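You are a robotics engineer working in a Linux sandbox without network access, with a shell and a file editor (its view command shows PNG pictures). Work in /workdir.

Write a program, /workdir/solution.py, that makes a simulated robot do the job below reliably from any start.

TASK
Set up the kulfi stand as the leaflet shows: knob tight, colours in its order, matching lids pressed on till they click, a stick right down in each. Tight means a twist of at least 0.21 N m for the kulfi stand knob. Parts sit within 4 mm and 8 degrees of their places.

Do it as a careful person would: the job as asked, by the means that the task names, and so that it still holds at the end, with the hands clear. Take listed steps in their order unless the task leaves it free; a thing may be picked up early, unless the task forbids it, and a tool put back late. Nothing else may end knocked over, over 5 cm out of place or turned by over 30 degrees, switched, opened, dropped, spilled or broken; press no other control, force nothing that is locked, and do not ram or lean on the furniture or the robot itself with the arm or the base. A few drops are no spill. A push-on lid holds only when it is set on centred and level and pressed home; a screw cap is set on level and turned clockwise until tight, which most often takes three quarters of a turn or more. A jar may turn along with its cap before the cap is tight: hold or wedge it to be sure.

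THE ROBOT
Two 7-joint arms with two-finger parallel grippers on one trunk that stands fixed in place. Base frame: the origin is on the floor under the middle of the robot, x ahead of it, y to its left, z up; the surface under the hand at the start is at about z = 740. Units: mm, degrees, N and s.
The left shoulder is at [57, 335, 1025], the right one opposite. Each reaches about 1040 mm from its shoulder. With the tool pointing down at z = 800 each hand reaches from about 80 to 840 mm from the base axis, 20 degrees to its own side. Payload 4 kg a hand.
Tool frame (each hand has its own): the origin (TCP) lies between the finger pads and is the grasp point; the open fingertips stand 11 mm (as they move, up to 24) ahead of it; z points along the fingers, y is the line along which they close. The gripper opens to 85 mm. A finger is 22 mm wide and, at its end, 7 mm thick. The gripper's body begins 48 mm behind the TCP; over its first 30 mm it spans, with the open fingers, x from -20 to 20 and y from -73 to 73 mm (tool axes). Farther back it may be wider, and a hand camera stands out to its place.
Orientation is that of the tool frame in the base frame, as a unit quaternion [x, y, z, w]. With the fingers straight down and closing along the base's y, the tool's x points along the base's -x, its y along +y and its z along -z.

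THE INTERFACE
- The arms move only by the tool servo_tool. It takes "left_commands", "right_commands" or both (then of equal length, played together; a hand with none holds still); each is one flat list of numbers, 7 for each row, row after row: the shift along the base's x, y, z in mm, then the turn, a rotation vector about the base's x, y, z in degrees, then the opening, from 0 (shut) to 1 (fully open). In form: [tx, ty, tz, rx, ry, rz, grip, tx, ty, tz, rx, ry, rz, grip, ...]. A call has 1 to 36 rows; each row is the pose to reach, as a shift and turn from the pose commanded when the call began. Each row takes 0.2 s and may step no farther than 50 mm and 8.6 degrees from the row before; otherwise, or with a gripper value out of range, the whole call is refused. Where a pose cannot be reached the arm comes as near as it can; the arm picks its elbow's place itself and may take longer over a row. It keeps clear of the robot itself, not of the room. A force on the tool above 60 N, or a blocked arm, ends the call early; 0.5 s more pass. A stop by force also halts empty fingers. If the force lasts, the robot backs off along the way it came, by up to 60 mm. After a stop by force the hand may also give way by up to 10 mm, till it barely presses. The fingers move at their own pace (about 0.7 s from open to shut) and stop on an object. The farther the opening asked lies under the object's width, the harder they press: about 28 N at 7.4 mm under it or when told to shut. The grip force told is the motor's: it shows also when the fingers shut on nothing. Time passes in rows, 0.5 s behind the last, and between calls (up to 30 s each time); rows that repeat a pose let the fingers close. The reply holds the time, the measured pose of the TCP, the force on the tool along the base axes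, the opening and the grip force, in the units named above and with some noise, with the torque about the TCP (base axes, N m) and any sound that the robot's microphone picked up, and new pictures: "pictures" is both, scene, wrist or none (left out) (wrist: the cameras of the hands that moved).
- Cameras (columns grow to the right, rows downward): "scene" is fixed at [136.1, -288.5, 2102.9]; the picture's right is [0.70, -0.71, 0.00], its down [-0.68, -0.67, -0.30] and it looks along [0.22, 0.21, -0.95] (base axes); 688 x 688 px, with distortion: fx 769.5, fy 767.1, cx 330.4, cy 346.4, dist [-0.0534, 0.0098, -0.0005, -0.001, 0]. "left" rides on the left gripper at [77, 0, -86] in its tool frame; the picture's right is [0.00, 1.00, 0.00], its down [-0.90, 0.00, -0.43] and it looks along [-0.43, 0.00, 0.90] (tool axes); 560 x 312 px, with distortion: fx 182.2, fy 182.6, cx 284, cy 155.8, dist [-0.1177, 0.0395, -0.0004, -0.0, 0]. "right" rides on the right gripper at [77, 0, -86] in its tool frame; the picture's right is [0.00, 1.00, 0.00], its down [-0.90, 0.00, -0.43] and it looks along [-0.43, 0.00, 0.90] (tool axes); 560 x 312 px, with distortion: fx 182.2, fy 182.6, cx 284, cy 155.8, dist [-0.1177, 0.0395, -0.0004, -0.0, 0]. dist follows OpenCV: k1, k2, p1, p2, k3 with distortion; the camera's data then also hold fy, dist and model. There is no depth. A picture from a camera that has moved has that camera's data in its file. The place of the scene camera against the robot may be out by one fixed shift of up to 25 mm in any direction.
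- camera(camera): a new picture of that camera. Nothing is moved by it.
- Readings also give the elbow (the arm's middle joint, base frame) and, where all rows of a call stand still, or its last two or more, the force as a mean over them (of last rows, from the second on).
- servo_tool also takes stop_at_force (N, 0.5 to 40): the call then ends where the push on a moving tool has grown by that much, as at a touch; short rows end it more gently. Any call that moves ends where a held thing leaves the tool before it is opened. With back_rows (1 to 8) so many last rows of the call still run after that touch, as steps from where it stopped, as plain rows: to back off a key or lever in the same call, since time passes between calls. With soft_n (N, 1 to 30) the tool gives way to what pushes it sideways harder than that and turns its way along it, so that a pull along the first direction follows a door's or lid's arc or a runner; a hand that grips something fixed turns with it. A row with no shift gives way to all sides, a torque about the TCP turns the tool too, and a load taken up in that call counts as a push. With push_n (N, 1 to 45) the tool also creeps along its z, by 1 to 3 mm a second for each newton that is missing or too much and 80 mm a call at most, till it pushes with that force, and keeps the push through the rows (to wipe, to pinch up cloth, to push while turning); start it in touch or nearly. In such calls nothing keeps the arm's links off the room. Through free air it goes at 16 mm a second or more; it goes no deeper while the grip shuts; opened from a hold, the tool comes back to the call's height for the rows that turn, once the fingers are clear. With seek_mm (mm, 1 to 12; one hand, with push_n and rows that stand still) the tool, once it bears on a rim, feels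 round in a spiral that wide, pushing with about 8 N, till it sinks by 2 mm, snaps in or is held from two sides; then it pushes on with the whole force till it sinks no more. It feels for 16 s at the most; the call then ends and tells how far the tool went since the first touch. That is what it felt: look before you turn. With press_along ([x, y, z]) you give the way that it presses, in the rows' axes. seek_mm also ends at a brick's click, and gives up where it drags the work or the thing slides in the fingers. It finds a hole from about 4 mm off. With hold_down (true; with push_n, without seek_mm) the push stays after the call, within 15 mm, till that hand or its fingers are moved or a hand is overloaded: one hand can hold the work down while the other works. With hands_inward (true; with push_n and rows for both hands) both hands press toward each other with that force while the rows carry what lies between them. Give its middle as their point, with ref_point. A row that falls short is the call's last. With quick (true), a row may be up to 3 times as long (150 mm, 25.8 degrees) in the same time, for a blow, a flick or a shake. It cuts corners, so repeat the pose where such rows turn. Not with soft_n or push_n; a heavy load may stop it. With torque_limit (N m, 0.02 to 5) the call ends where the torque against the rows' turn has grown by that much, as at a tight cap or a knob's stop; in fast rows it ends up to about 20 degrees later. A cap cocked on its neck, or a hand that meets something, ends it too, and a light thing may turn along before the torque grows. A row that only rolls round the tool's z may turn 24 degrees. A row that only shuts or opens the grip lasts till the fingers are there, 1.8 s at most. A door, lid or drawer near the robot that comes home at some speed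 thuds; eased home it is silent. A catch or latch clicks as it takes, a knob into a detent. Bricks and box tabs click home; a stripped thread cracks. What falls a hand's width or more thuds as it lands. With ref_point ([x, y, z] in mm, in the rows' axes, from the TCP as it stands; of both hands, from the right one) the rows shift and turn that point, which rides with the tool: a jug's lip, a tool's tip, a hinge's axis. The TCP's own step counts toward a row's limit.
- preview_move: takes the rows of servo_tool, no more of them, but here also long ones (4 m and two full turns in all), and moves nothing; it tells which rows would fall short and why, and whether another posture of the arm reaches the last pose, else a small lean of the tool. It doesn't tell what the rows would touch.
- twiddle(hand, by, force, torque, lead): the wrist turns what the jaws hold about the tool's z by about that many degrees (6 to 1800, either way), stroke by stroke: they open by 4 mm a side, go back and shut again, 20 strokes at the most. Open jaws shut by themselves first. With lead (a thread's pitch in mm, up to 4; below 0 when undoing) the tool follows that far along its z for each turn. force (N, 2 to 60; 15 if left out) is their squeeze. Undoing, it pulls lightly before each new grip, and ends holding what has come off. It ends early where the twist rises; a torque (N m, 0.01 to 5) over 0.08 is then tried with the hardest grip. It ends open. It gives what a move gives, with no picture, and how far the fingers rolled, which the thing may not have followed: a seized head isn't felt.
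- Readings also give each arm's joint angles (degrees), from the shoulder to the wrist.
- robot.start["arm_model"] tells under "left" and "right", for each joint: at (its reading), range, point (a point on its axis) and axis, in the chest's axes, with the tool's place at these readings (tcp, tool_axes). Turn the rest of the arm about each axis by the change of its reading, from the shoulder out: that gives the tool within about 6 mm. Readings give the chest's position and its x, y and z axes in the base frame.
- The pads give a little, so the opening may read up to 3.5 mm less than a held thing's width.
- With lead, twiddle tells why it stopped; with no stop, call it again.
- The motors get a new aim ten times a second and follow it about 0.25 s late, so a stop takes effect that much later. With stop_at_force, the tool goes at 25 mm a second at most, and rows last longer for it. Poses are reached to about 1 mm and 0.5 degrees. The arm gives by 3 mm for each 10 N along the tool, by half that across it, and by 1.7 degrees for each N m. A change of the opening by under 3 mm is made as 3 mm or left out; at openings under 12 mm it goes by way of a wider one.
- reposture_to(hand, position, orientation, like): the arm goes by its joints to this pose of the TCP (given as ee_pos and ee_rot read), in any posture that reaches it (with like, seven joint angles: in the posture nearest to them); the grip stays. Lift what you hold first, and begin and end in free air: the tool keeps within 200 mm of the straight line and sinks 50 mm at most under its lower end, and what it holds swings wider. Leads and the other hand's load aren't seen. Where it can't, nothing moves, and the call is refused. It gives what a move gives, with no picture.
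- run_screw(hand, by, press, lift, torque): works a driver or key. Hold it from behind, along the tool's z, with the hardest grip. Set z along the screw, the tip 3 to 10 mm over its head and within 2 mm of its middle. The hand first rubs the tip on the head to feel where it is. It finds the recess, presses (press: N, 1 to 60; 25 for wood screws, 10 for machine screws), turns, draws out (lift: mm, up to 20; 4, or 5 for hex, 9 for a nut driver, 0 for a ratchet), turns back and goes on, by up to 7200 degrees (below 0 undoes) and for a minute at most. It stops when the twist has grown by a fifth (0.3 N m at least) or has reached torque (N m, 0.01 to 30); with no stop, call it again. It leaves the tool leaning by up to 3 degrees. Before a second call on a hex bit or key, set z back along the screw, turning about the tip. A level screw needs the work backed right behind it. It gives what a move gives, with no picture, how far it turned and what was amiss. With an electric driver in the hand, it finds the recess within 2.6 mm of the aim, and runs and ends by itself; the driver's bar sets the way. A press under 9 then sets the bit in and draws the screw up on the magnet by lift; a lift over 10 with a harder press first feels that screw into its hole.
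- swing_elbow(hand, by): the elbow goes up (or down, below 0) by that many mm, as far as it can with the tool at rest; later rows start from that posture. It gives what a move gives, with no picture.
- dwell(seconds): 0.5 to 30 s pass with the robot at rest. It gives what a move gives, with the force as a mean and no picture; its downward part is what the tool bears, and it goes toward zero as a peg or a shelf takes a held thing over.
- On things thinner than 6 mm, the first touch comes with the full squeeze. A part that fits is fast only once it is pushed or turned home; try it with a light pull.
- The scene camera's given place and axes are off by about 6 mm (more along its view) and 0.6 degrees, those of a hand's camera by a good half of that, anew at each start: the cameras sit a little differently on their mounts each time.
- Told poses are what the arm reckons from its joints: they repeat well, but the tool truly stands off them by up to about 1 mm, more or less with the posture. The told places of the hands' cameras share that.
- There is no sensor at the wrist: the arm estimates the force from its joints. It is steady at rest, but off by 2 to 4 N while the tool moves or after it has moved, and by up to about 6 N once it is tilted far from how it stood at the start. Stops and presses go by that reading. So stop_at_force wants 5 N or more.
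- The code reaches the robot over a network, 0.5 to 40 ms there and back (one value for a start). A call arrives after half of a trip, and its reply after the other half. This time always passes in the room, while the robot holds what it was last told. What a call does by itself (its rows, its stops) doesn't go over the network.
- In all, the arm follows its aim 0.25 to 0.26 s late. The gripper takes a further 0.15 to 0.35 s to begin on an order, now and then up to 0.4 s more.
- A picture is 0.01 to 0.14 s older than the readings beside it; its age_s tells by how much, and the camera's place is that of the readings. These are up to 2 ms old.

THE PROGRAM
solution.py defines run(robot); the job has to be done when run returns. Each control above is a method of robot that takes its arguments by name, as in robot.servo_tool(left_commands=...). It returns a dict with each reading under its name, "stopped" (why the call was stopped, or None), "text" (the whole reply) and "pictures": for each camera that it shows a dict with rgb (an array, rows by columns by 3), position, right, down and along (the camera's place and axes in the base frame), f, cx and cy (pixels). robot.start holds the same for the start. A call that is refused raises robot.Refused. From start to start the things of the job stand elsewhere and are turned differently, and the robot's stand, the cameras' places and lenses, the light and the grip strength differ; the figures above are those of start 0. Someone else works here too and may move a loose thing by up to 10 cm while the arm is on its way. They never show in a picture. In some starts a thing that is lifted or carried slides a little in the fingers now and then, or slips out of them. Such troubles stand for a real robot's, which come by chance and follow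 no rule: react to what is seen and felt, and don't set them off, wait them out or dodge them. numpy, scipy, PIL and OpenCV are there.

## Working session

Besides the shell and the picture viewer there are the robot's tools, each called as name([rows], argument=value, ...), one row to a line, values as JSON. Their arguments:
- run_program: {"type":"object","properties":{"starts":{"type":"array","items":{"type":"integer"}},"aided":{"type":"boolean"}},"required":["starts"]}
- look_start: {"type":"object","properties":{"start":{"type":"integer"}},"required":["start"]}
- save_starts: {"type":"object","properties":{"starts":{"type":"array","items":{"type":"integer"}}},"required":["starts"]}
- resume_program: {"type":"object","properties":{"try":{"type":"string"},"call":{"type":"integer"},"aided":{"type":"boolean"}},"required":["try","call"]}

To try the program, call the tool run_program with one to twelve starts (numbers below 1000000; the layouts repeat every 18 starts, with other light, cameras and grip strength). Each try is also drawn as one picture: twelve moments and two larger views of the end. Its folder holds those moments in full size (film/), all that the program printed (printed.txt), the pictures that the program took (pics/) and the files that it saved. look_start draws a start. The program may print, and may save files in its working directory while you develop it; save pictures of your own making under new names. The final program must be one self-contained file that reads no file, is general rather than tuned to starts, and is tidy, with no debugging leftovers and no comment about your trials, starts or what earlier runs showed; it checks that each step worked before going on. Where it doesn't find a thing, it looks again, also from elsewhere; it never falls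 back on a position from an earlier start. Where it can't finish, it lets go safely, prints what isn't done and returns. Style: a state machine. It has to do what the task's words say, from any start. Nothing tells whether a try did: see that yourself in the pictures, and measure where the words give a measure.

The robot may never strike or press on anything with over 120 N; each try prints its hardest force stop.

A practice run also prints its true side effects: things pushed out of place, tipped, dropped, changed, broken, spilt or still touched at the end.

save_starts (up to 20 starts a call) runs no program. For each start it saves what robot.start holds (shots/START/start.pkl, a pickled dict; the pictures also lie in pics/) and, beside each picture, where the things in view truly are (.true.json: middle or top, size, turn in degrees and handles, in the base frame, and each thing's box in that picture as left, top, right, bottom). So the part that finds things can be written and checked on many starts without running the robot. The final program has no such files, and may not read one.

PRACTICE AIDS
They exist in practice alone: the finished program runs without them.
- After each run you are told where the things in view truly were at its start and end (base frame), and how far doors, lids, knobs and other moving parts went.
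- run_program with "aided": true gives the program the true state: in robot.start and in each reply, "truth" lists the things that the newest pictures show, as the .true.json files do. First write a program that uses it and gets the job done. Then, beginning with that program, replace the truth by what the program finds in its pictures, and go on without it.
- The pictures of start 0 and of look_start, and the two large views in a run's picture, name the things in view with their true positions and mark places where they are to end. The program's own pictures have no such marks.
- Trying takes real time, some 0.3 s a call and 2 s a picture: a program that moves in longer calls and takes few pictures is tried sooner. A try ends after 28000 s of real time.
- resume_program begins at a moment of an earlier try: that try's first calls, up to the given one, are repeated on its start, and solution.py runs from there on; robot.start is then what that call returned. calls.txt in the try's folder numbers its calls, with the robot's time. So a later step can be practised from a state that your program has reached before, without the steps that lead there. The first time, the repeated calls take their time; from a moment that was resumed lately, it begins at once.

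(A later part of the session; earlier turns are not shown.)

run_program(starts=[18,20,21,22,23,24,25,26,27,28], aided=true)

```text
start 18: the program ran to its end; ended at 748 s after 506 calls; force stops 0; side effects: none; picture: runs/021_start18/film.png
truly, at the start (base frame, mm): kulfi stand middle [540.0, -43.0, 780.0], turned -93.0 degrees; holed kulfi plate middle [541.0, 195.0, 748.0], turned -96.0 degrees; filled kulfi mould middle [353.0, 32.0, 782.0], turned 2.0 degrees; kulfi stick middle [679.0, -265.0, 813.0], turned -118.0 degrees; filled kulfi mould middle [452.0, 352.0, 782.0], turned 150.0 degrees; kulfi stick middle [662.0, -302.0, 813.0], turned -118.0 degrees; filled kulfi mould middle [279.0, 263.0, 782.0], turned 107.0 degrees; kulfi stick middle [642.0, -336.0, 813.0], turned -118.0 degrees; filled kulfi mould middle [352.0, 270.0, 782.0], turned 136.0 degrees; kulfi stick middle [624.0, -373.0, 813.0], turned -118.0 degrees; filled kulfi mould middle [320.0, 168.0, 782.0], turned 44.0 degrees; kulfi stick middle [605.0, -408.0, 813.0], turned -118.0 degrees; filled kulfi mould middle [395.0, 139.0, 782.0], turned 69.0 degrees; kulfi stick middle [585.0, -442.0, 813.0], turned -118.0 degrees; kulfi stand knob middle [391.0, -119.0, 753.0], turned -119.0 degrees; kulfi mould lid middle [343.0, -427.0, 749.0], turned -40.0 degrees
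truly, at the end (base frame, mm): kulfi stand middle [543.0, -47.0, 780.0], turned -94.0 degrees; holed kulfi plate middle [544.0, -47.0, 800.0], turned -93.0 degrees; filled kulfi mould middle [546.0, 15.0, 790.0], turned 15.0 degrees; kulfi stick middle [599.0, -18.0, 829.0], turned -117.0 degrees; filled kulfi mould middle [595.0, -81.0, 790.0], turned 149.0 degrees; kulfi stick middle [546.0, 15.0, 829.0], turned -118.0 degrees; filled kulfi mould middle [488.0, -75.0, 790.0], turned 47.0 degrees; kulfi stick middle [594.0, -81.0, 829.0], turned -120.0 degrees; filled kulfi mould middle [540.0, -108.0, 790.0], turned 66.0 degrees; kulfi stick middle [491.0, -13.0, 829.0], turned -117.0 degrees; filled kulfi mould middle [492.0, -13.0, 790.0], turned 51.0 degrees; kulfi stick middle [539.0, -108.0, 829.0], turned -122.0 degrees; filled kulfi mould middle [599.0, -18.0, 791.0], turned 68.0 degrees; kulfi stick middle [487.0, -74.0, 829.0], turned -117.0 degrees; kulfi stand knob middle [543.0, -47.0, 821.0], turned -146.0 degrees; kulfi mould lid middle [540.0, -108.0, 833.0], turned -27.0 degrees
748 the kulfi stand is set up

start 20: the program ran to its end; ended at 798 s after 537 calls; force stops 0; side effects: none; picture: runs/021_start20/film.png
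truly, at the start (base frame, mm): kulfi stand middle [603.0, -18.0, 780.0], turned -90.0 degrees; holed kulfi plate middle [718.0, 204.0, 748.0], turned 176.0 degrees; filled kulfi mould middle [414.0, 174.0, 782.0], turned -176.0 degrees; kulfi stick middle [681.0, -160.0, 813.0], turned -72.0 degrees; filled kulfi mould middle [533.0, 205.0, 782.0], turned -89.0 degrees; kulfi stick middle [696.0, -198.0, 813.0], turned -72.0 degrees; filled kulfi mould middle [491.0, 385.0, 782.0], turned -24.0 degrees; kulfi stick middle [706.0, -236.0, 813.0], turned -72.0 degrees; filled kulfi mould middle [464.0, 72.0, 782.0], turned 143.0 degrees; kulfi stick middle [720.0, -274.0, 813.0], turned -72.0 degrees; filled kulfi mould middle [418.0, -80.0, 782.0], turned 93.0 degrees; kulfi stick middle [733.0, -312.0, 813.0], turned -72.0 degrees; filled kulfi mould middle [387.0, -215.0, 782.0], turned -147.0 degrees; kulfi stick middle [743.0, -350.0, 813.0], turned -72.0 degrees; kulfi stand knob middle [475.0, -99.0, 753.0], turned -80.0 degrees; kulfi mould lid middle [450.0, -313.0, 749.0], turned -73.0 degrees
truly, at the end (base frame, mm): kulfi stand middle [605.0, -15.0, 780.0], turned -92.0 degrees; holed kulfi plate middle [605.0, -15.0, 800.0], turned 147.0 degrees; filled kulfi mould middle [601.0, -77.0, 790.0], turned -175.0 degrees; kulfi stick middle [659.0, 14.0, 829.0], turned -62.0 degrees; filled kulfi mould middle [553.0, 18.0, 790.0], turned -80.0 degrees; kulfi stick middle [607.0, 47.0, 829.0], turned -71.0 degrees; filled kulfi mould middle [550.0, -44.0, 790.0], turned -94.0 degrees; kulfi stick middle [657.0, -49.0, 829.0], turned -53.0 degrees; filled kulfi mould middle [607.0, 47.0, 790.0], turned 142.0 degrees; kulfi stick middle [552.0, 17.0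, 829.0], turned -65.0 degrees; filled kulfi mould middle [656.0, -49.0, 790.0], turned 95.0 degrees; kulfi stick middle [602.0, -78.0, 829.0], turned -66.0 degrees; filled kulfi mould middle [659.0, 14.0, 790.0], turned -102.0 degrees; kulfi stick middle [550.0, -43.0, 829.0], turned -72.0 degrees; kulfi stand knob middle [605.0, -15.0, 821.0], turned -110.0 degrees; kulfi mould lid middle [601.0, -77.0, 833.0], turned -74.0 degrees
798 the kulfi stand is set up

start 21: the program ran to its end; ended at 764 s after 510 calls; force stops 0; side effects: none; picture: runs/021_start21/film.png
truly, at the start (base frame, mm): kulfi stand middle [512.0, -76.0, 780.0], turned -92.0 degrees; holed kulfi plate middle [566.0, 153.0, 748.0], turned -75.0 degrees; filled kulfi mould middle [355.0, 79.0, 782.0], turned -106.0 degrees; kulfi stick middle [616.0, -269.0, 813.0], turned -86.0 degrees; filled kulfi mould middle [314.0, -60.0, 782.0], turned 16.0 degrees; kulfi stick middle [621.0, -310.0, 813.0], turned -86.0 degrees; filled kulfi mould middle [473.0, 308.0, 782.0], turned 93.0 degrees; kulfi stick middle [623.0, -349.0, 813.0], turned -86.0 degrees; filled kulfi mould middle [407.0, 164.0, 782.0], turned 86.0 degrees; kulfi stick middle [627.0, -389.0, 813.0], turned -86.0 degrees; filled kulfi mould middle [360.0, 285.0, 782.0], turned 90.0 degrees; kulfi stick middle [630.0, -429.0, 813.0], turned -86.0 degrees; filled kulfi mould middle [339.0, 181.0, 782.0], turned 96.0 degrees; kulfi stick middle [632.0, -469.0, 813.0], turned -86.0 degrees; kulfi stand knob middle [380.0, -176.0, 753.0], turned 11.0 degrees; kulfi mould lid middle [412.0, -454.0, 749.0], turned -14.0 degrees
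truly, at the end (base frame, mm): kulfi stand middle [514.0, -76.0, 780.0], turned -91.0 degrees; holed kulfi plate middle [514.0, -77.0, 800.0], turned -91.0 degrees; filled kulfi mould middle [515.0, -15.0, 790.0], turned -104.0 degrees; kulfi stick middle [569.0, -47.0, 829.0], turned -86.0 degrees; filled kulfi mould middle [567.0, -109.0, 790.0], turned 15.0 degrees; kulfi stick middle [515.0, -16.0, 829.0], turned -85.0 degrees; filled kulfi mould middle [460.0, -107.0, 790.0], turned 32.0 degrees; kulfi stick middle [567.0, -110.0, 829.0], turned -85.0 degrees; filled kulfi mould middle [512.0, -138.0, 790.0], turned 101.0 degrees; kulfi stick middle [462.0, -45.0, 829.0], turned -85.0 degrees; filled kulfi mould middle [462.0, -45.0, 790.0], turned 94.0 degrees; kulfi stick middle [512.0, -139.0, 829.0], turned -85.0 degrees; filled kulfi mould middle [568.0, -47.0, 790.0], turned 87.0 degrees; kulfi stick middle [460.0, -108.0, 829.0], turned -86.0 degrees; kulfi stand knob middle [514.0, -76.0, 821.0], turned -18.0 degrees; kulfi mould lid middle [512.0, -138.0, 833.0], turned 9.0 degrees
764 the kulfi stand is set up

start 22: the program ran to its end; ended at 740 s after 508 calls; force stops 0; side effects: none; picture: runs/021_start22/film.png
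truly, at the start (base frame, mm): kulfi stand middle [566.0, 57.0, 780.0], turned -84.0 degrees; holed kulfi plate middle [716.0, 323.0, 748.0], turned -38.0 degrees; filled kulfi mould middle [456.0, 209.0, 782.0], turned -80.0 degrees; kulfi stick middle [742.0, -157.0, 813.0], turned -122.0 degrees; filled kulfi mould middle [444.0, 273.0, 782.0], turned 86.0 degrees; kulfi stick middle [721.0, -193.0, 813.0], turned -122.0 degrees; filled kulfi mould middle [358.0, 373.0, 782.0], turned 147.0 degrees; kulfi stick middle [699.0, -225.0, 813.0], turned -122.0 degrees; filled kulfi mould middle [434.0, 418.0, 782.0], turned 85.0 degrees; kulfi stick middle [679.0, -260.0, 813.0], turned -122.0 degrees; filled kulfi mould middle [475.0, 346.0, 782.0], turned -22.0 degrees; kulfi stick middle [657.0, -294.0, 813.0], turned -122.0 degrees; filled kulfi mould middle [352.0, 41.0, 782.0], turned 93.0 degrees; kulfi stick middle [635.0, -327.0, 813.0], turned -122.0 degrees; kulfi stand knob middle [385.0, 101.0, 753.0], turned -20.0 degrees; kulfi mould lid middle [396.0, -304.0, 749.0], turned -110.0 degrees
truly, at the end (base frame, mm): kulfi stand middle [568.0, 57.0, 780.0], turned -89.0 degrees; holed kulfi plate middle [569.0, 57.0, 800.0], turned -29.0 degrees; filled kulfi mould middle [567.0, 119.0, 790.0], turned -80.0 degrees; kulfi stick middle [621.0, 90.0, 829.0], turned -123.0 degrees; filled kulfi mould middle [623.0, 27.0, 790.0], turned 75.0 degrees; kulfi stick middle [567.0, 119.0, 829.0], turned -123.0 degrees; filled kulfi mould middle [515.0, 26.0, 790.0], turned 77.0 degrees; kulfi stick middle [623.0, 27.0, 829.0], turned -117.0 degrees; filled kulfi mould middle [569.0, -4.0, 790.0], turned 77.0 degrees; kulfi stick middle [514.0, 88.0, 829.0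], turned -117.0 degrees; filled kulfi mould middle [514.0, 87.0, 790.0], turned -21.0 degrees; kulfi stick middle [569.0, -4.0, 829.0], turned -113.0 degrees; filled kulfi mould middle [621.0, 89.0, 790.0], turned 121.0 degrees; kulfi stick middle [515.0, 26.0, 829.0], turned -122.0 degrees; kulfi stand knob middle [568.0, 57.0, 821.0], turned -35.0 degrees; kulfi mould lid middle [569.0, -4.0, 833.0], turned -105.0 degrees
740 the kulfi stand is set up

start 23: the program ran to its end; ended at 1059 s after 683 calls; force stops 0; side effects: ku mould on the floor; picture: runs/021_start23/film.png
truly, at the start (base frame, mm): kulfi stand middle [446.0, 80.0, 780.0], turned -91.0 degrees; holed kulfi plate middle [568.0, 344.0, 748.0], turned 172.0 degrees; filled kulfi mould middle [321.0, 328.0, 782.0], turned 3.0 degrees; kulfi stick middle [599.0, -1.0, 813.0], turned -81.0 degrees; filled kulfi mould middle [397.0, 469.0, 782.0], turned 118.0 degrees; kulfi stick middle [607.0, -40.0, 813.0], turned -81.0 degrees; filled kulfi mould middle [389.0, 353.0, 782.0], turned 88.0 degrees; kulfi stick middle [611.0, -80.0, 813.0], turned -81.0 degrees; filled kulfi mould middle [246.0, 327.0, 782.0], turned -90.0 degrees; kulfi stick middle [619.0, -120.0, 813.0], turned -81.0 degrees; filled kulfi mould middle [380.0, 241.0, 782.0], turned -56.0 degrees; kulfi stick middle [625.0, -159.0, 813.0], turned -81.0 degrees; filled kulfi mould middle [273.0, 188.0, 782.0], turned -136.0 degrees; kulfi stick middle [630.0, -198.0, 813.0], turned -81.0 degrees; kulfi stand knob middle [264.0, 117.0, 753.0], turned 157.0 degrees; kulfi mould lid middle [301.0, -274.0, 749.0], turned 122.0 degrees
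truly, at the end (base frame, mm): kulfi stand middle [450.0, 80.0, 780.0], turned -98.0 degrees; holed kulfi plate middle [450.0, 81.0, 800.0], turned -158.0 degrees; filled kulfi mould middle [458.0, 142.0, 790.0], turned -168.0 degrees; kulfi stick middle [599.0, -1.0, 813.0], turned -81.0 degrees; filled kulfi mould middle [401.0, 118.0, 790.0], turned 5.0 degrees; kulfi stick middle [607.0, -40.0, 813.0], turned -81.0 degrees; filled kulfi mould middle [392.0, 58.0, 790.0], turned 88.0 degrees; kulfi stick middle [611.0, -80.0, 813.0], turned -81.0 degrees; kulfi stick middle [619.0, -120.0, 813.0], turned -81.0 degrees; filled kulfi mould middle [498.0, 43.0, 790.0], turned -54.0 degrees; kulfi stick middle [625.0, -159.0, 813.0], turned -81.0 degrees; filled kulfi mould middle [508.0, 104.0, 790.0], turned -176.0 degrees; kulfi stick middle [630.0, -198.0, 813.0], turned -81.0 degrees; kulfi stand knob middle [450.0, 80.0, 821.0], turned 118.0 degrees; kulfi mould lid middle [301.0, -274.0, 749.0], turned 122.0 degrees; kulfi mould lid middle [296.0, 14.0, 749.0], turned -8.0 degrees
73 FETCH: the plate slipped out of the fingers
383 FETCH: the mould slipped out of the fingers
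460 PLACE: the mould slipped out of the fingers
879 a mould is not in sight
983 a mould is not in sight
1054 a mould is not in sight
1059 not done: mould 3, lid 1, lid 2, lid 3, lid 4, lid 5, lid 6, stick 1, stick 2, stick 3, stick 4, stick 5, stick 6

start 24: the program ran to its end; ended at 1828 s after 1109 calls; force stops 0; side effects: none; picture: runs/021_start24/film.png
truly, at the start (base frame, mm): kulfi stand middle [563.0, -74.0, 780.0], turned -94.0 degrees; holed kulfi plate middle [613.0, 226.0, 748.0], turned -136.0 degrees; filled kulfi mould middle [355.0, -76.0, 782.0], turned -96.0 degrees; kulfi stick middle [675.0, -219.0, 813.0], turned -74.0 degrees; filled kulfi mould middle [398.0, 149.0, 782.0], turned 69.0 degrees; kulfi stick middle [688.0, -258.0, 813.0], turned -74.0 degrees; filled kulfi mould middle [378.0, 235.0, 782.0], turned -11.0 degrees; kulfi stick middle [697.0, -296.0, 813.0], turned -74.0 degrees; filled kulfi mould middle [444.0, 217.0, 782.0], turned -90.0 degrees; kulfi stick middle [710.0, -335.0, 813.0], turned -74.0 degrees; filled kulfi mould middle [415.0, 51.0, 782.0], turned -109.0 degrees; kulfi stick middle [720.0, -374.0, 813.0], turned -74.0 degrees; filled kulfi mould middle [569.0, 59.0, 782.0], turned -89.0 degrees; kulfi stick middle [729.0, -412.0, 813.0], turned -74.0 degrees; kulfi stand knob middle [421.0, -93.0, 753.0], turned -143.0 degrees; kulfi mould lid middle [398.0, -400.0, 749.0], turned 105.0 degrees
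truly, at the end (base frame, mm): kulfi stand middle [564.0, -81.0, 780.0], turned -94.0 degrees; holed kulfi plate middle [564.0, -82.0, 800.0], turned -154.0 degrees; filled kulfi mould middle [568.0, -20.0, 790.0], turned -142.0 degrees; kulfi stick middle [619.0, -54.0, 829.0], turned -58.0 degrees; filled kulfi mould middle [615.0, -116.0, 790.0], turned 67.0 degrees; kulfi stick middle [568.0, -21.0, 829.0], turned -81.0 degrees; filled kulfi mould middle [508.0, -109.0, 790.0], turned -50.0 degrees; kulfi stick middle [615.0, -117.0, 829.0], turned -80.0 degrees; filled kulfi mould middle [560.0, -144.0, 790.0], turned -81.0 degrees; kulfi stick middle [512.0, -23.0, 751.0], turned -65.0 degrees; filled kulfi mould middle [511.0, -47.0, 793.0], turned 109.0 degrees; kulfi stick middle [524.0, -48.0, 830.0], turned 144.0 degrees; filled kulfi mould middle [619.0, -54.0, 790.0], turned -91.0 degrees; kulfi stick middle [560.0, -144.0, 829.0], turned -75.0 degrees; kulfi stand knob middle [564.0, -81.0, 821.0], turned -162.0 degrees; kulfi mould lid middle [560.0, -144.0, 834.0], turned 96.0 degrees
281 FETCH: the mould slipped out of the fingers
695 PLACE: the lid slipped out of the fingers
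941 PUSH_STICK: the stick is not right down
1064 PUSH_STICK: the stick is not right down
1198 FETCH: the stick could not be taken
1360 FETCH: the stick slipped out of the fingers
1440 FETCH: the stick could not be taken
1518 FETCH: the stick could not be taken
1581 FETCH: the stick could not be taken
1638 FETCH: the stick slipped out of the fingers
1692 a stick is not in sight
1753 a stick is not in sight
1827 a stick is not in sight
1828 not done: stick 4

start 25: the program ran to its end; ended at 3455 s after 2179 calls; force stops 0; side effects: none; picture: runs/021_start25/film.png
truly, at the start (base frame, mm): kulfi stand middle [625.0, 29.0, 780.0], turned -91.0 degrees; holed kulfi plate middle [698.0, 335.0, 748.0], turned 84.0 degrees; filled kulfi mould middle [408.0, 106.0, 782.0], turned 22.0 degrees; kulfi stick middle [697.0, -132.0, 813.0], turned -61.0 degrees; filled kulfi mould middle [563.0, 414.0, 782.0], turned -180.0 degrees; kulfi stick middle [718.0, -167.0, 813.0], turned -61.0 degrees; filled kulfi mould middle [431.0, 184.0, 782.0], turned -113.0 degrees; kulfi stick middle [736.0, -202.0, 813.0], turned -61.0 degrees; filled kulfi mould middle [431.0, 341.0, 782.0], turned 163.0 degrees; kulfi stick middle [757.0, -237.0, 813.0], turned -61.0 degrees; filled kulfi mould middle [439.0, 269.0, 782.0], turned 39.0 degrees; kulfi stick middle [776.0, -271.0, 813.0], turned -61.0 degrees; filled kulfi mould middle [573.0, 170.0, 782.0], turned -83.0 degrees; kulfi stick middle [794.0, -307.0, 813.0], turned -61.0 degrees; kulfi stand knob middle [420.0, -4.0, 753.0], turned 107.0 degrees; kulfi mould lid middle [485.0, -274.0, 749.0], turned -58.0 degrees
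truly, at the end (base frame, mm): kulfi stand middle [626.0, 29.0, 780.0], turned -98.0 degrees; holed kulfi plate middle [626.0, 29.0, 800.0], turned 82.0 degrees; filled kulfi mould middle [634.0, 90.0, 790.0], turned 6.0 degrees; kulfi stick middle [683.0, 62.0, 830.0], turned -38.0 degrees; filled kulfi mould middle [577.0, 67.0, 790.0], turned -148.0 degrees; kulfi stick middle [660.0, 8.0, 799.0], turned -71.0 degrees; filled kulfi mould middle [568.0, 6.0, 790.0], turned -111.0 degrees; kulfi stick middle [674.0, 19.0, 799.0], turned 109.0 degrees; filled kulfi mould middle [617.0, -32.0, 790.0], turned -32.0 degrees; kulfi stick middle [745.0, -21.0, 772.0], turned -65.0 degrees; filled kulfi mould middle [675.0, -9.0, 790.0], turned 59.0 degrees; kulfi stick middle [657.0, 19.0, 799.0], turned 109.0 degrees; filled kulfi mould middle [683.0, 52.0, 793.0], turned -96.0 degrees; kulfi stick middle [738.0, -10.0, 776.0], turned -141.0 degrees; kulfi stand knob middle [626.0, 29.0, 821.0], turned 83.0 degrees; kulfi mould lid middle [617.0, -32.0, 833.0], turned -81.0 degrees
320 FETCH: the mould slipped out of the fingers
665 PLACE: the lid slipped out of the fingers
753 PUSH_STICK: no pose is within reach
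806 a stick is not in sight
880 PUSH_STICK: no pose is within reach
983 FETCH: the stick could not be taken
1035 a stick is not in sight
1172 PUSH_STICK: no pose is within reach
1298 a stick is not in sight
1433 PUSH_STICK: no pose is within reach
1655 FETCH: the stick could not be taken
1808 a stick is not in sight
1865 a stick is not in sight
1960 PUSH_STICK: no pose is within reach
2114 a stick is not in sight
2238 FETCH: the stick could not be taken
2455 FETCH: the stick could not be taken
2660 a stick is not in sight
2762 PUSH_STICK: no pose is within reach
2999 FETCH: the stick could not be taken
3176 a stick is not in sight
3215 a stick is not in sight
3247 FETCH: the stick could not be taken
3408 a stick is not in sight
3456 not done: stick 1, stick 2, stick 3, stick 4, stick 5, stick 6

start 26: the program ran to its end; ended at 824 s after 539 calls; force stops 0; side effects: none; picture: runs/021_start26/film.png
truly, at the start (base frame, mm): kulfi stand middle [620.0, -20.0, 780.0], turned -90.0 degrees; holed kulfi plate middle [702.0, 201.0, 748.0], turned -100.0 degrees; filled kulfi mould middle [462.0, 66.0, 782.0], turned -111.0 degrees; kulfi stick middle [727.0, -224.0, 813.0], turned -100.0 degrees; filled kulfi mould middle [441.0, 377.0, 782.0], turned -133.0 degrees; kulfi stick middle [722.0, -264.0, 813.0], turned -100.0 degrees; filled kulfi mould middle [468.0, 263.0, 782.0], turned 5.0 degrees; kulfi stick middle [714.0, -303.0, 813.0], turned -100.0 degrees; filled kulfi mould middle [555.0, 400.0, 782.0], turned -20.0 degrees; kulfi stick middle [708.0, -343.0, 813.0], turned -100.0 degrees; filled kulfi mould middle [473.0, -18.0, 782.0], turned 103.0 degrees; kulfi stick middle [702.0, -383.0, 813.0], turned -100.0 degrees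; filled kulfi mould middle [446.0, 187.0, 782.0], turned 82.0 degrees; kulfi stick middle [693.0, -421.0, 813.0], turned -100.0 degrees; kulfi stand knob middle [407.0, -31.0, 753.0], turned -86.0 degrees; kulfi mould lid middle [423.0, -366.0, 749.0], turned 15.0 degrees
truly, at the end (base frame, mm): kulfi stand middle [623.0, -21.0, 780.0], turned -98.0 degrees; holed kulfi plate middle [623.0, -21.0, 800.0], turned -99.0 degrees; filled kulfi mould middle [633.0, 41.0, 790.0], turned -96.0 degrees; kulfi stick middle [682.0, 2.0, 829.0], turned -81.0 degrees; filled kulfi mould middle [575.0, 18.0, 790.0], turned -132.0 degrees; kulfi stick middle [633.0, 41.0, 829.0], turned -79.0 degrees; filled kulfi mould middle [565.0, -44.0, 790.0], turned -55.0 degrees; kulfi stick middle [672.0, -60.0, 829.0], turned -108.0 degrees; filled kulfi mould middle [613.0, -82.0, 790.0], turned 2.0 degrees; kulfi stick middle [574.0, 18.0, 829.0], turned -104.0 degrees; filled kulfi mould middle [672.0, -59.0, 790.0], turned 82.0 degrees; kulfi stick middle [614.0, -82.0, 829.0], turned -104.0 degrees; filled kulfi mould middle [681.0, 2.0, 790.0], turned 104.0 degrees; kulfi stick middle [565.0, -43.0, 829.0], turned -100.0 degrees; kulfi stand knob middle [623.0, -21.0, 821.0], turned -125.0 degrees; kulfi mould lid middle [613.0, -82.0, 833.0], turned 5.0 degrees
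824 the kulfi stand is set up

start 27: the program ran to its end; ended at 782 s after 516 calls; force stops 0; side effects: none; picture: runs/021_start27/film.png
truly, at the start (base frame, mm): kulfi stand middle [542.0, -34.0, 780.0], turned -82.0 degrees; holed kulfi plate middle [613.0, 256.0, 748.0], turned -86.0 degrees; filled kulfi mould middle [381.0, -57.0, 782.0], turned -129.0 degrees; kulfi stick middle [607.0, -203.0, 813.0], turned -79.0 degrees; filled kulfi mould middle [415.0, 114.0, 782.0], turned -22.0 degrees; kulfi stick middle [617.0, -243.0, 813.0], turned -79.0 degrees; filled kulfi mould middle [433.0, 187.0, 782.0], turned 27.0 degrees; kulfi stick middle [623.0, -282.0, 813.0], turned -79.0 degrees; filled kulfi mould middle [324.0, 99.0, 782.0], turned -40.0 degrees; kulfi stick middle [633.0, -321.0, 813.0], turned -79.0 degrees; filled kulfi mould middle [342.0, 219.0, 782.0], turned -24.0 degrees; kulfi stick middle [640.0, -360.0, 813.0], turned -79.0 degrees; filled kulfi mould middle [337.0, 312.0, 782.0], turned 170.0 degrees; kulfi stick middle [647.0, -399.0, 813.0], turned -79.0 degrees; kulfi stand knob middle [343.0, -144.0, 753.0], turned -52.0 degrees; kulfi mould lid middle [501.0, -453.0, 749.0], turned -127.0 degrees
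truly, at the end (base frame, mm): kulfi stand middle [544.0, -39.0, 780.0], turned -84.0 degrees; holed kulfi plate middle [545.0, -39.0, 800.0], turned -84.0 degrees; filled kulfi mould middle [539.0, 23.0, 790.0], turned -120.0 degrees; kulfi stick middle [595.0, -2.0, 829.0], turned -68.0 degrees; filled kulfi mould middle [600.0, -64.0, 790.0], turned -11.0 degrees; kulfi stick middle [600.0, -64.0, 829.0], turned -79.0 degrees; filled kulfi mould middle [595.0, -2.0, 790.0], turned 34.0 degrees; kulfi stick middle [539.0, 22.0, 829.0], turned -78.0 degrees; filled kulfi mould middle [550.0, -100.0, 790.0], turned -32.0 degrees; kulfi stick middle [551.0, -100.0, 829.0], turned -78.0 degrees; filled kulfi mould middle [488.0, -13.0, 790.0], turned -2.0 degrees; kulfi stick middle [488.0, -13.0, 829.0], turned -72.0 degrees; filled kulfi mould middle [494.0, -75.0, 790.0], turned 113.0 degrees; kulfi stick middle [493.0, -75.0, 829.0], turned -80.0 degrees; kulfi stand knob middle [544.0, -39.0, 821.0], turned -75.0 degrees; kulfi mould lid middle [550.0, -100.0, 833.0], turned -96.0 degrees
782 the kulfi stand is set up

start 28: the program ran to its end; ended at 763 s after 518 calls; force stops 0; side effects: none; picture: runs/021_start28/film.png
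truly, at the start (base frame, mm): kulfi stand middle [562.0, -52.0, 780.0], turned -89.0 degrees; holed kulfi plate middle [675.0, 164.0, 748.0], turned -92.0 degrees; filled kulfi mould middle [354.0, 19.0, 782.0], turned -90.0 degrees; kulfi stick middle [643.0, -259.0, 813.0], turned -81.0 degrees; filled kulfi mould middle [502.0, 134.0, 782.0], turned -103.0 degrees; kulfi stick middle [651.0, -298.0, 813.0], turned -81.0 degrees; filled kulfi mould middle [488.0, 240.0, 782.0], turned 144.0 degrees; kulfi stick middle [656.0, -338.0, 813.0], turned -81.0 degrees; filled kulfi mould middle [462.0, 318.0, 782.0], turned -13.0 degrees; kulfi stick middle [664.0, -377.0, 813.0], turned -81.0 degrees; filled kulfi mould middle [397.0, -94.0, 782.0], turned -116.0 degrees; kulfi stick middle [670.0, -417.0, 813.0], turned -81.0 degrees; filled kulfi mould middle [431.0, 148.0, 782.0], turned 30.0 degrees; kulfi stick middle [675.0, -456.0, 813.0], turned -81.0 degrees; kulfi stand knob middle [420.0, 9.0, 753.0], turned -14.0 degrees; kulfi mould lid middle [384.0, -388.0, 749.0], turned 53.0 degrees
truly, at the end (base frame, mm): kulfi stand middle [563.0, -51.0, 780.0], turned -92.0 degrees; holed kulfi plate middle [564.0, -51.0, 800.0], turned -91.0 degrees; filled kulfi mould middle [565.0, 11.0, 790.0], turned -88.0 degrees; kulfi stick middle [618.0, -21.0, 829.0], turned -81.0 degrees; filled kulfi mould middle [510.0, -19.0, 790.0], turned -130.0 degrees; kulfi stick middle [616.0, -83.0, 829.0], turned -76.0 degrees; filled kulfi mould middle [509.0, -81.0, 790.0], turned 93.0 degrees; kulfi stick middle [565.0, 11.0, 829.0], turned -79.0 degrees; filled kulfi mould middle [562.0, -112.0, 790.0], turned 40.0 degrees; kulfi stick middle [561.0, -113.0,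 829.0], turned -67.0 degrees; filled kulfi mould middle [617.0, -83.0, 790.0], turned -136.0 degrees; kulfi stick middle [509.0, -19.0, 829.0], turned -76.0 degrees; filled kulfi mould middle [619.0, -21.0, 790.0], turned 50.0 degrees; kulfi stick middle [509.0, -81.0, 829.0], turned -80.0 degrees; kulfi stand knob middle [563.0, -51.0, 821.0], turned -42.0 degrees; kulfi mould lid middle [562.0, -112.0, 833.0], turned 66.0 degrees
763 the kulfi stand is set up
```

```bash
cd /workdir; for d in runs/021_*; do echo $d $(grep STATE $d/notes.txt | tail -1); done; cut -c1-260 runs/021_start23/notes.txt | grep -v "locate \|built \|stand \| hold \|check \|rack \|shut\|grasp\|stroke" | awk '$1<900' | head -150
```

```text
runs/021_start18 740.0 #500 STATE PUSH_STICK 19 MB 310 cpu 29.99
runs/021_start20 788.5 #531 STATE PUSH_STICK 19 MB 317 cpu 34.33
runs/021_start21 755.5 #504 STATE PUSH_STICK 19 MB 312 cpu 31.90
runs/021_start22 731.3 #502 STATE PUSH_STICK 19 MB 309 cpu 30.43
runs/021_start23 1053.9 #682 STATE FETCH 7 MB 321 cpu 117.93
runs/021_start24 1826.6 #1108 STATE FETCH 19 MB 318 cpu 141.11
runs/021_start25 3450.1 #2178 STATE FETCH 14 MB 322 cpu 453.92
runs/021_start26 814.5 #533 STATE PUSH_STICK 19 MB 324 cpu 30.66
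runs/021_start27 772.7 #510 STATE PUSH_STICK 19 MB 309 cpu 31.62
runs/021_start28 753.8 #512 STATE PUSH_STICK 19 MB 316 cpu 31.00
   0.0 #0 STATE UNFOLD 0 MB 86 cpu 0.38
  15.1 #2 STATE SURVEY 0 MB 91 cpu 0.40
  32.4 #14 calibrate right 1.00 -0.06 [445.65  79.62 740.29] [-1.19 -2.42  1.05 -0.12 -0.54 -0.03]
  53.7 #26 calibrate left 1.00 0.34 [445.89  79.69 740.26] [ 7.14 -1.46 -6.71  0.05 -0.12 -0.27]
  53.7 #26 leaflet Counter({('pink', 'green', 'yellow', 'pink', 'green', 'yellow'): 4})
  53.7 #26 stock plate light [(1.0, [567.0, 342.0])]
  53.7 #26 stock mould pink [(0.83, [388.0, 354.0]), (0.77, [271.0, 189.0])]
  53.7 #26 stock mould green [(0.77, [379.0, 242.0]), (0.75, [396.0, 470.0])]
  53.7 #26 stock mould yellow [(0.93, [319.0, 329.0]), (0.54, [245.0, 328.0])]
  53.7 #26 stock lid pink [(0.88, [489.0, -165.0]), (0.84, [291.0, -70.0])]
  53.7 #26 stock lid green [(0.88, [514.0, -263.0]), (0.83, [295.0, 13.0])]
  53.7 #26 stock lid yellow [(0.93, [520.0, -90.0]), (0.82, [301.0, -277.0])]
  53.7 #26 stock knob dark [(0.87, [264.0, 116.0])]
  53.7 #26 STATE HUNT 0 MB 321 cpu 8.13
  53.7 #26 STATE FETCH 0 MB 321 cpu 8.13
  53.7 #27 plan plate light READY to None cost 1.51 left lean 0 heading 0.00 from [566.89 342.   740.  ] holdlean 0.00
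  70.1 #34 lift [ 0.  0. 98.]
  71.7 #35   STOP stopped in row 6 (left hand): the held thing left the tool; the commanded pose is now the measured one
  73.2 #36 PRINT FETCH: the plate slipped out of the fingers
  73.2 #36 STATE SET_ASIDE 0 MB 321 cpu 8.43
  76.2 #37 STATE UNFOLD 0 MB 321 cpu 8.46
  79.1 #39 STATE SURVEY 0 MB 321 cpu 8.47
  93.1 #50 STATE HUNT 0 MB 321 cpu 10.02
  93.1 #50 guesses plate light last [567. 344. 834.] [(0.68, [446.0, 80.0, 753.0]), (0.42, [562.0, 341.0, 779.0]), (0.28, [540.0, 315.0, 857.0]), (0.25, [424.0, 103.0, 875.0]), (1.0, [566.0, 348.0, 740.0]), (0.38, [681.0, -46.0, 740.0]), (0.55, [567.0, 344.0, 
 102.6 #54   PREVIEW left hand would fall short: row 4, 5, 6, 7, 8 (row 4: joint 1, 6 at its end (1 is at the shoulder); short by 13.0 mm and 7.0 degrees; another posture of the arm reaches the last pose)
 102.6 #54 out of reach left 1.31 Pose(place=array([566.9 , 470.82, 863.79]), heading=np.float64(-90.0), lean=np.int64(25))
 113.7 #61 made out 0.79 [570.82 347.95 745.3 ] [0.05 0.05 1.  ]
 113.7 #61 refined 1.00 0.63 [568.66 346.44 741.38] [-0.   -0.01  1.  ]
 113.7 #61 FOUND plate light READY match 0.79 middle [568.66 346.44 742.  ] yaw 0.00 tilt 0.00 None TRUE [568.0, 347.0, 748.0] tilt 0 d [ 0.7 -0.6 -6. ]
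 113.7 #61 STATE FETCH 0 MB 321 cpu 16.84
 113.7 #62 plan plate light READY to None cost 1.53 left lean 0 heading 0.00 from [568.66 346.44 740.  ] holdlean 0.00
 126.5 #69 lift [ 0.  0. 98.]
 128.7 #70 STATE PLACE 0 MB 321 cpu 17.13
 138.4 #78 set down plate left 1.91 err [ 0.4 -0.5] F [ 0.2 -0.7  0.8] True
 140.9 #80 STATE CHECK_PLATE 0 MB 321 cpu 17.40
 140.9 #81 plate turn 0.09
 140.9 #81 STATE FETCH 1 MB 321 cpu 17.43
 140.9 #82 plan knob dark READY to None cost 7.06 left lean 0 heading -60.00 from [264.89 116.   740.  ] holdlean 0.00
 151.5 #89 lift [120.     0.   102.03]
 154.1 #90 STATE PLACE 1 MB 321 cpu 17.67
 161.2 #98 set down knob left 0.40 err [ 0.19 -0.41] F [ 1.5 -0.1  1.1] True
 163.7 #100 STATE TIGHTEN 1 MB 321 cpu 17.86
 296.0 #151 nudges [0.64, 0.69, 0.64] open 0.00
 298.3 #153 STATE FETCH 2 MB 321 cpu 18.13
 298.3 #154 plan mould green READY to 1 cost 0.89 left lean 0 heading -20.00 from [379.89 242.   740.  ] holdlean 0.00
 307.8 #159 lift [ 16.83   0.   102.06]
 310.0 #160 STATE PLACE 2 MB 321 cpu 19.31
 319.9 #168 set down mould left 0.98 err [-0.93  0.08] F [ 0.2 -1.3  1.2] True
 322.4 #170 STATE CHECK_MOULD 2 MB 321 cpu 19.64
 322.4 #171 STATE FETCH 3 MB 321 cpu 19.68
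 322.4 #172 plan mould pink READY to 0 cost 1.75 left lean -5 heading -30.00 from [272.89 188.   740.  ] holdlean -5.00
 331.6 #177 lift [120.     0.   102.02]
 334.1 #178 STATE PLACE 3 MB 321 cpu 20.67
 343.8 #186 set down mould left 0.77 err [-0.09  0.67] F [1.  1.1 1. ] True
 346.3 #188 STATE CHECK_MOULD 3 MB 321 cpu 20.96
 346.3 #189 STATE FETCH 4 MB 321 cpu 20.99
 346.3 #190 plan mould pink READY to 3 cost 1.50 left lean 0 heading 0.00 from [388.89 355.   740.  ] holdlean 0.00
 355.6 #195 lift [ 11.65   0.   102.03]
 357.8 #196 STATE PLACE 4 MB 321 cpu 21.77
 368.4 #204 set down mould left 1.08 err [-0.89 -0.75] F [-1.2 -0.5  0.8] True
 370.8 #206 STATE CHECK_MOULD 4 MB 321 cpu 22.07
 370.8 #207 STATE FETCH 5 MB 321 cpu 22.10
 370.8 #208 plan mould yellow READY to 5 cost 1.81 left lean -5 heading 0.00 from [320.89 329.   740.  ] holdlean -5.00
 379.5 #213 lift [ 79.96   0.   102.03]
 381.5 #214   STOP stopped in row 9 (left hand): the held thing left the tool; the commanded pose is now the measured one
 383.1 #215 PRINT FETCH: the mould slipped out of the fingers
 383.1 #215 STATE SET_ASIDE 5 MB 321 cpu 22.76
 385.4 #216 STATE UNFOLD 5 MB 321 cpu 22.79
 393.9 #218 STATE SURVEY 5 MB 321 cpu 22.80
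 408.1 #229 STATE HUNT 5 MB 321 cpu 23.80
 408.1 #229 guesses mould yellow last [400. 327. 895.] [(0.83, [317.0, 297.0, 758.0]), (0.59, [188.0, 328.0, 767.0]), (0.48, [215.0, 331.0, 797.0]), (0.35, [160.0, 352.0, 764.0]), (0.46, [217.0, 331.0, 740.0]), (0.35, [343.0, 300.0, 740.0]), (0.55, [400.0, 327
 417.2 #233   PREVIEW left hand would fall short: row 1, 2, 3, 4, 5, 6, 7, 8 (row 1: joint 4 at its end (1 is at the shoulder); short by 28.0 mm and 16.0 degrees; another posture of the arm reaches the last pose)
 417.2 #233 out of reach left 1.87 Pose(place=array([254.86, 191.05, 881.87]), heading=np.float64(60.0), lean=np.int64(25))
 417.2 #234   PREVIEW left hand would fall short: row 1, 2, 3, 4, 5, 6, 7, 8 (row 1: joint 4 at its end (1 is at the shoulder); short by 31.0 mm and 19.0 degrees; another posture of the arm reaches the last pose)
 417.2 #234 out of reach left 2.66 Pose(place=array([294.81, 176.11, 881.87]), heading=np.float64(80.0), lean=np.int64(25))
 423.0 #240 made out 0.70 [317.95 295.84 759.04] [-0.98 -0.15  0.12]
 423.0 #240 refined 0.99 -0.14 [317.95 296.34 758.72] [-0.98 -0.14  0.11]
 423.0 #240 FOUND mould yellow ASTRAY match 0.70 middle [317.95 296.34 757.57] yaw -171.86 tilt 83.72 None TRUE [318.0, 297.0, 758.0] tilt 84 d [-0.  -0.7 -0.4]
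 423.0 #240 guesses mould yellow last [245. 327. 782.] [(0.6, [188.0, 328.0, 771.0]), (0.43, [172.0, 308.0, 793.0]), (0.38, [213.0, 357.0, 765.0]), (0.35, [218.0, 326.0, 814.0]), (0.46, [217.0, 331.0, 740.0]), (0.3, [183.0, 326.0, 740.0]), (0.55, [245.0, 327.0
 434.8 #245   PREVIEW left hand would fall short: row 2, 3, 4, 5, 6, 7, 8 (row 2: joint 4 at its end (1 is at the shoulder); short by 51.0 mm and 39.0 degrees; another posture of the arm reaches the last pose)
 434.8 #245 out of reach left 5.93 Pose(place=array([203.87, 442.78, 883.79]), heading=np.float64(-70.0), lean=np.int64(25))
 434.8 #246   PREVIEW left hand would fall short: row 2, 3, 4, 5, 6, 7, 8 (row 2: joint 4 at its end (1 is at the shoulder); short by 49.0 mm and 42.0 degrees; another posture of the arm reaches the last pose)
 434.8 #246 out of reach left 6.78 Pose(place=array([245.94, 449.82, 883.79]), heading=np.float64(-90.0), lean=np.int64(25))
 440.9 #252 made out 0.74 [189.36 331.86 765.57] [-1.   -0.03 -0.02]
 440.9 #252 refined 0.93 -0.01 [188.05 332.56 757.87] [-1.   -0.07  0.07]
 440.9 #252 FOUND mould yellow ASTRAY match 0.74 middle [188.05 332.56 758.95] yaw -175.90 tilt 86.23 None TRUE [189.0, 333.0, 757.0] tilt 85 d [-1.  -0.4  2. ]
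 440.9 #252 STATE FETCH 5 MB 321 cpu 34.02
 440.9 #253 plan mould green READY to 4 cost 2.41 left lean 0 heading 20.00 from [396.89 471.   740.  ] holdlean 0.00
 454.0 #258 lift [  1.99   0.   102.05]
 456.1 #259 STATE PLACE 5 MB 321 cpu 34.95
 458.2 #261   STOP stopped in row 8 (left hand): the held thing left the tool; the commanded pose is now the measured one
 459.8 #262 PRINT PLACE: the mould slipped out of the fingers
 459.8 #262 STATE SET_ASIDE 5 MB 321 cpu 35.03
 462.6 #263 STATE UNFOLD 5 MB 321 cpu 35.06
 467.0 #265 STATE SURVEY 5 MB 321 cpu 35.06
 481.0 #276 STATE HUNT 5 MB 321 cpu 36.27
 481.0 #276 guesses mould green last [382. 291. 894.] [(0.87, [392.0, 291.0, 758.0]), (0.52, [386.0, 271.0, 794.0]), (0.45, [388.0, 307.0, 758.0]), (0.2, [184.0, -610.0, 771.0]), (0.45, [391.0, 259.0, 740.0]), (0.35, [385.0, 288.0, 740.0]), (0.55, [382.0, 291.
 489.6 #280   PREVIEW left hand would fall short: row 1, 2, 3, 4, 5, 6, 7 (row 1: joint 4 at its end (1 is at the shoulder); short by 4.0 mm and 2.0 degrees; another posture of the arm reaches the last pose)
 489.6 #280 out of reach left 1.18 Pose(place=array([371.49, 412.58, 881.38]), heading=np.float64(-80.0), lean=np.int64(25))
 489.6 #281   PREVIEW left hand would fall short: row 2, 3, 4, 5, 6, 7, 8 (row 2: joint 4 at its end (1 is at the shoulder); short by 51.0 mm and 28.0 degrees; another posture of the arm reaches the last pose)
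 489.6 #281 out of reach left 1.49 Pose(place=array([331.28, 398.33, 881.38]), heading=np.float64(-60.0), lean=np.int64(25))
 489.6 #282   PREVIEW left hand would fall short: row 1, 2, 3 (row 1: joint 4 at its end (1 is at the shoulder); short by 5.0 mm and 3.0 degrees; another posture of the arm reaches the last pose)
 489.6 #282 out of reach left 1.61 Pose(place=array([414.14, 412.21, 881.38]), heading=np.float64(-100.0), lean=np.int64(25))
 495.3 #288 made out 0.89 [392.28 291.65 758.49] [ 0.14 -0.98  0.13]
 495.3 #288 refined 0.99 -0.30 [392.25 291.05 758.28] [ 0.15 -0.98  0.1 ]
 495.3 #288 FOUND mould green ASTRAY match 0.89 middle [392.25 291.05 757.94] yaw -81.58 tilt 84.43 None TRUE [392.0, 291.0, 758.0] tilt 84 d [ 0.3  0.1 -0.1]
 495.3 #288 guesses mould yellow last [318. 296. 758.] [(0.87, [318.0, 297.0, 758.0]), (0.64, [188.0, 335.0, 765.0]), (0.46, [216.0, 330.0, 787.0]), (0.15, [176.0, -183.0, 789.0]), (0.37, [216.0, 336.0, 740.0]), (0.32, [353.0, 303.0, 740.0]), (0.55, [318.0, 29
 495.3 #289   PREVIEW left hand would fall short: row 2, 3, 4, 5, 6, 7, 8 (row 2: joint 4 at its end (1 is at the shoulder); short by 19.0 mm and 11.0 degrees; another posture of the arm reaches the last pose)
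 495.3 #289 out of reach left 1.00 Pose(place=array([277.08, 412.46, 881.86]), heading=np.float64(-70.0), lean=np.int64(25))
 502.0 #293   PREVIEW left hand would fall short: row 2, 3, 4, 5, 6, 7, 8 (row 2: joint 4 at its end (1 is at the shoulder); short by 32.0 mm and 24.0 degrees; another posture of the arm reaches the last pose)
 502.0 #293 out of reach left 4.30 Pose(place=array([319.15, 419.51, 881.86]), heading=np.float64(-90.0), lean=np.int64(25))
 509.2 #298   PREVIEW left hand would fall short: row 2, 3, 4, 5, 6, 7, 8 (row 2: joint 4 at its end (1 is at the shoulder); short by 31.0 mm and 28.0 degrees; another posture of the arm reaches the last pose)
 509.2 #298 out of reach left 8.74 Pose(place=array([338.39, 175.55, 881.86]), heading=np.float64(100.0), lean=np.int64(25))
 512.5 #301 made out 0.76 [318.27 296.74 761.29] [-0.98 -0.16  0.14]
 512.5 #301 refined 0.98 -0.21 [317.88 296.37 758.49] [-0.99 -0.14  0.08]
 512.5 #301 FOUND mould yellow ASTRAY match 0.76 middle [317.88 296.37 758.42] yaw -171.78 tilt 85.28 None TRUE [318.0, 297.0, 758.0] tilt 84 d [-0.1 -0.6  0.4]
 512.5 #301 guesses mould yellow last [188. 333. 759.] [(0.64, [188.0, 335.0, 765.0]), (0.47, [214.0, 329.0, 795.0]), (0.18, [231.0, 39.0, 882.0]), (0.14, [207.0, -151.0, 798.0]), (0.37, [216.0, 336.0, 740.0]), (0.21, [179.0, 328.0, 740.0]), (0.55, [188.0, 333
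 520.5 #305   PREVIEW left hand would fall short: row 1, 2, 3, 4, 5, 6, 7, 8 (row 1: joint 4 at its end (1 is at the shoulder); short by 5.0 mm and 3.0 degrees; another posture of the arm reaches the last pose)
 520.5 #305 out of reach left 9.14 Pose(place=array([145.01, 219.75, 888.56]), heading=np.float64(70.0), lean=np.int64(25))
 520.5 #306   PREVIEW left hand would fall short: row 1, 2, 3, 4, 5, 6, 7, 8 (row 1: joint 4 at its end (1 is at the shoulder); short by 6.0 mm and 4.0 degrees; another posture of the arm reaches the last pose)
 520.5 #306 out of reach left 9.86 Pose(place=array([186.96, 211.98, 888.56]), heading=np.float64(90.0), lean=np.int64(25))
 520.5 #307   PREVIEW left hand would fall short: row 2, 3, 4 (row 2: joint 4 at its end (1 is at the shoulder); short by 36.0 mm and 41.0 degrees; another posture of the arm reaches the last pose)
 520.5 #307 out of reach left 10.59 Pose(place=array([202.01, 249.34, 916.13]), heading=np.float64(100.0), lean=np.int64(10))
 522.8 #311   PREVIEW left hand would fall short: row 2, 3, 4, 5, 6, 7, 8 (row 2: joint 4 at its end (1 is at the shoulder); short by 26.0 mm and 12.0 degrees; another posture of the arm reaches the last pose)
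 522.8 #311 out of reach left 15.26 Pose(place=array([162.9 , 350.52, 936.62]), heading=np.float64(-30.0), lean=np.int64(-10))
 522.8 #312   PREVIEW left hand would fall short: row 3, 4, 5, 6, 7, 8 (row 3: the arm would meet the robot's body; short by 25.0 mm and 9.0 degrees; another posture of the arm reaches the last pose)
 522.8 #312 out of reach left 16.05 Pose(place=array([174.12, 360.97, 936.62]), heading=np.float64(-60.0), lean=np.int64(-10))
 522.8 #313   PREVIEW left hand would fall short: row 2, 3, 4, 5, 6, 7, 8 (row 2: joint 1, 4 at its end (1 is at the shoulder); short by 26.0 mm and 16.0 degrees; another posture of the arm reaches the last pose)
 522.8 #313 out of reach left 16.11 Pose(place=array([158.41, 335.85, 936.62]), heading=np.float64(0.0), lean=np.int64(-10))
 525.1 #316 made out 0.71 [188.96 337.68 762.78] [-0.98 -0.18  0.12]
 525.1 #316 refined 1.00 -0.12 [189.46 337.14 757.87] [-0.98 -0.18  0.06]
 525.1 #316 FOUND mould yellow ASTRAY match 0.71 middle [189.46 337.14 759.  ] yaw -169.37 tilt 86.32 None TRUE [189.0, 337.0, 757.0] tilt 85 d [0.5 0.1 2. ]
 525.1 #316 STATE FETCH 5 MB 321 cpu 51.13
 532.8 #319 plan mould green ASTRAY to ASIDE cost -4.75 right lean 40 heading 100.00 from [386.06 332.9  753.81] holdlean -44.42
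 546.2 #324 lift [  1.19   0.   102.  ]
 548.4 #325 STATE SET_ASIDE 5 MB 321 cpu 52.65
 548.4 #326 aside mould Pose(place=array([ 393.83, -422.88,  826.77]), heading=np.float64(-40.0), lean=np.float64(-44.423635502388606)) tilt 0.00
 559.2 #330 aside left 0.73
 564.1 #333 STATE UNFOLD 5 MB 321 cpu 52.80
 567.5 #335 STATE SURVEY 5 MB 321 cpu 52.80
 581.4 #345 STATE HUNT 5 MB 321 cpu 53.60
 581.4 #345 guesses mould green last [ 391. -420.  783.] [(0.55, [390.0, -424.0, 784.0]), (0.47, [387.0, -404.0, 833.0]), (0.2, [189.0, -568.0, 797.0]), (0.18, [606.0, -612.0, 793.0]), (0.68, [389.0, -423.0, 740.0]), (0.13, [389.0, -384.0, 740.0]), (0.55, [391
 593.0 #350   PREVIEW right hand would fall short: row 1, 2, 3, 4, 5, 6, 7, 8 (row 1: joint 4 at its end (1 is at the shoulder); short by 6.0 mm and 3.0 degrees; another posture of the arm reaches the last pose)
 593.0 #350 out of reach right 1.19 Pose(place=array([ 368.88, -301.27,  863.33]), heading=np.float64(-80.0), lean=np.int64(25))
 593.0 #351   PREVIEW right hand would fall short: row 1, 2, 3, 4, 5, 6, 7, 8 (row 1: joint 4 at its end (1 is at the shoulder); short by 9.0 mm and 5.0 degrees; another posture of the arm reaches the last pose)
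 593.0 #351 out of reach right 1.41 Pose(place=array([ 411.76, -301.56,  863.33]), heading=np.float64(-100.0), lean=np.int64(25))
 593.0 #352   PREVIEW right hand would fall short: row 1, 2, 3, 4, 5, 6, 7, 8 (row 1: joint 4 at its end (1 is at the shoulder); short by 9.0 mm and 6.0 degrees; another posture of the arm reaches the last pose)
 593.0 #352 out of reach right 2.40 Pose(place=array([ 451.95, -316.51,  863.33]), heading=np.float64(-120.0), lean=np.int64(25))
 599.4 #358 made out 0.59 [ 390.29 -417.83  783.11] [-0.   -0.05  1.  ]
 599.4 #358 refined 0.89 0.03 [ 389.81 -419.72  782.99] [-0.    0.01  1.  ]
```

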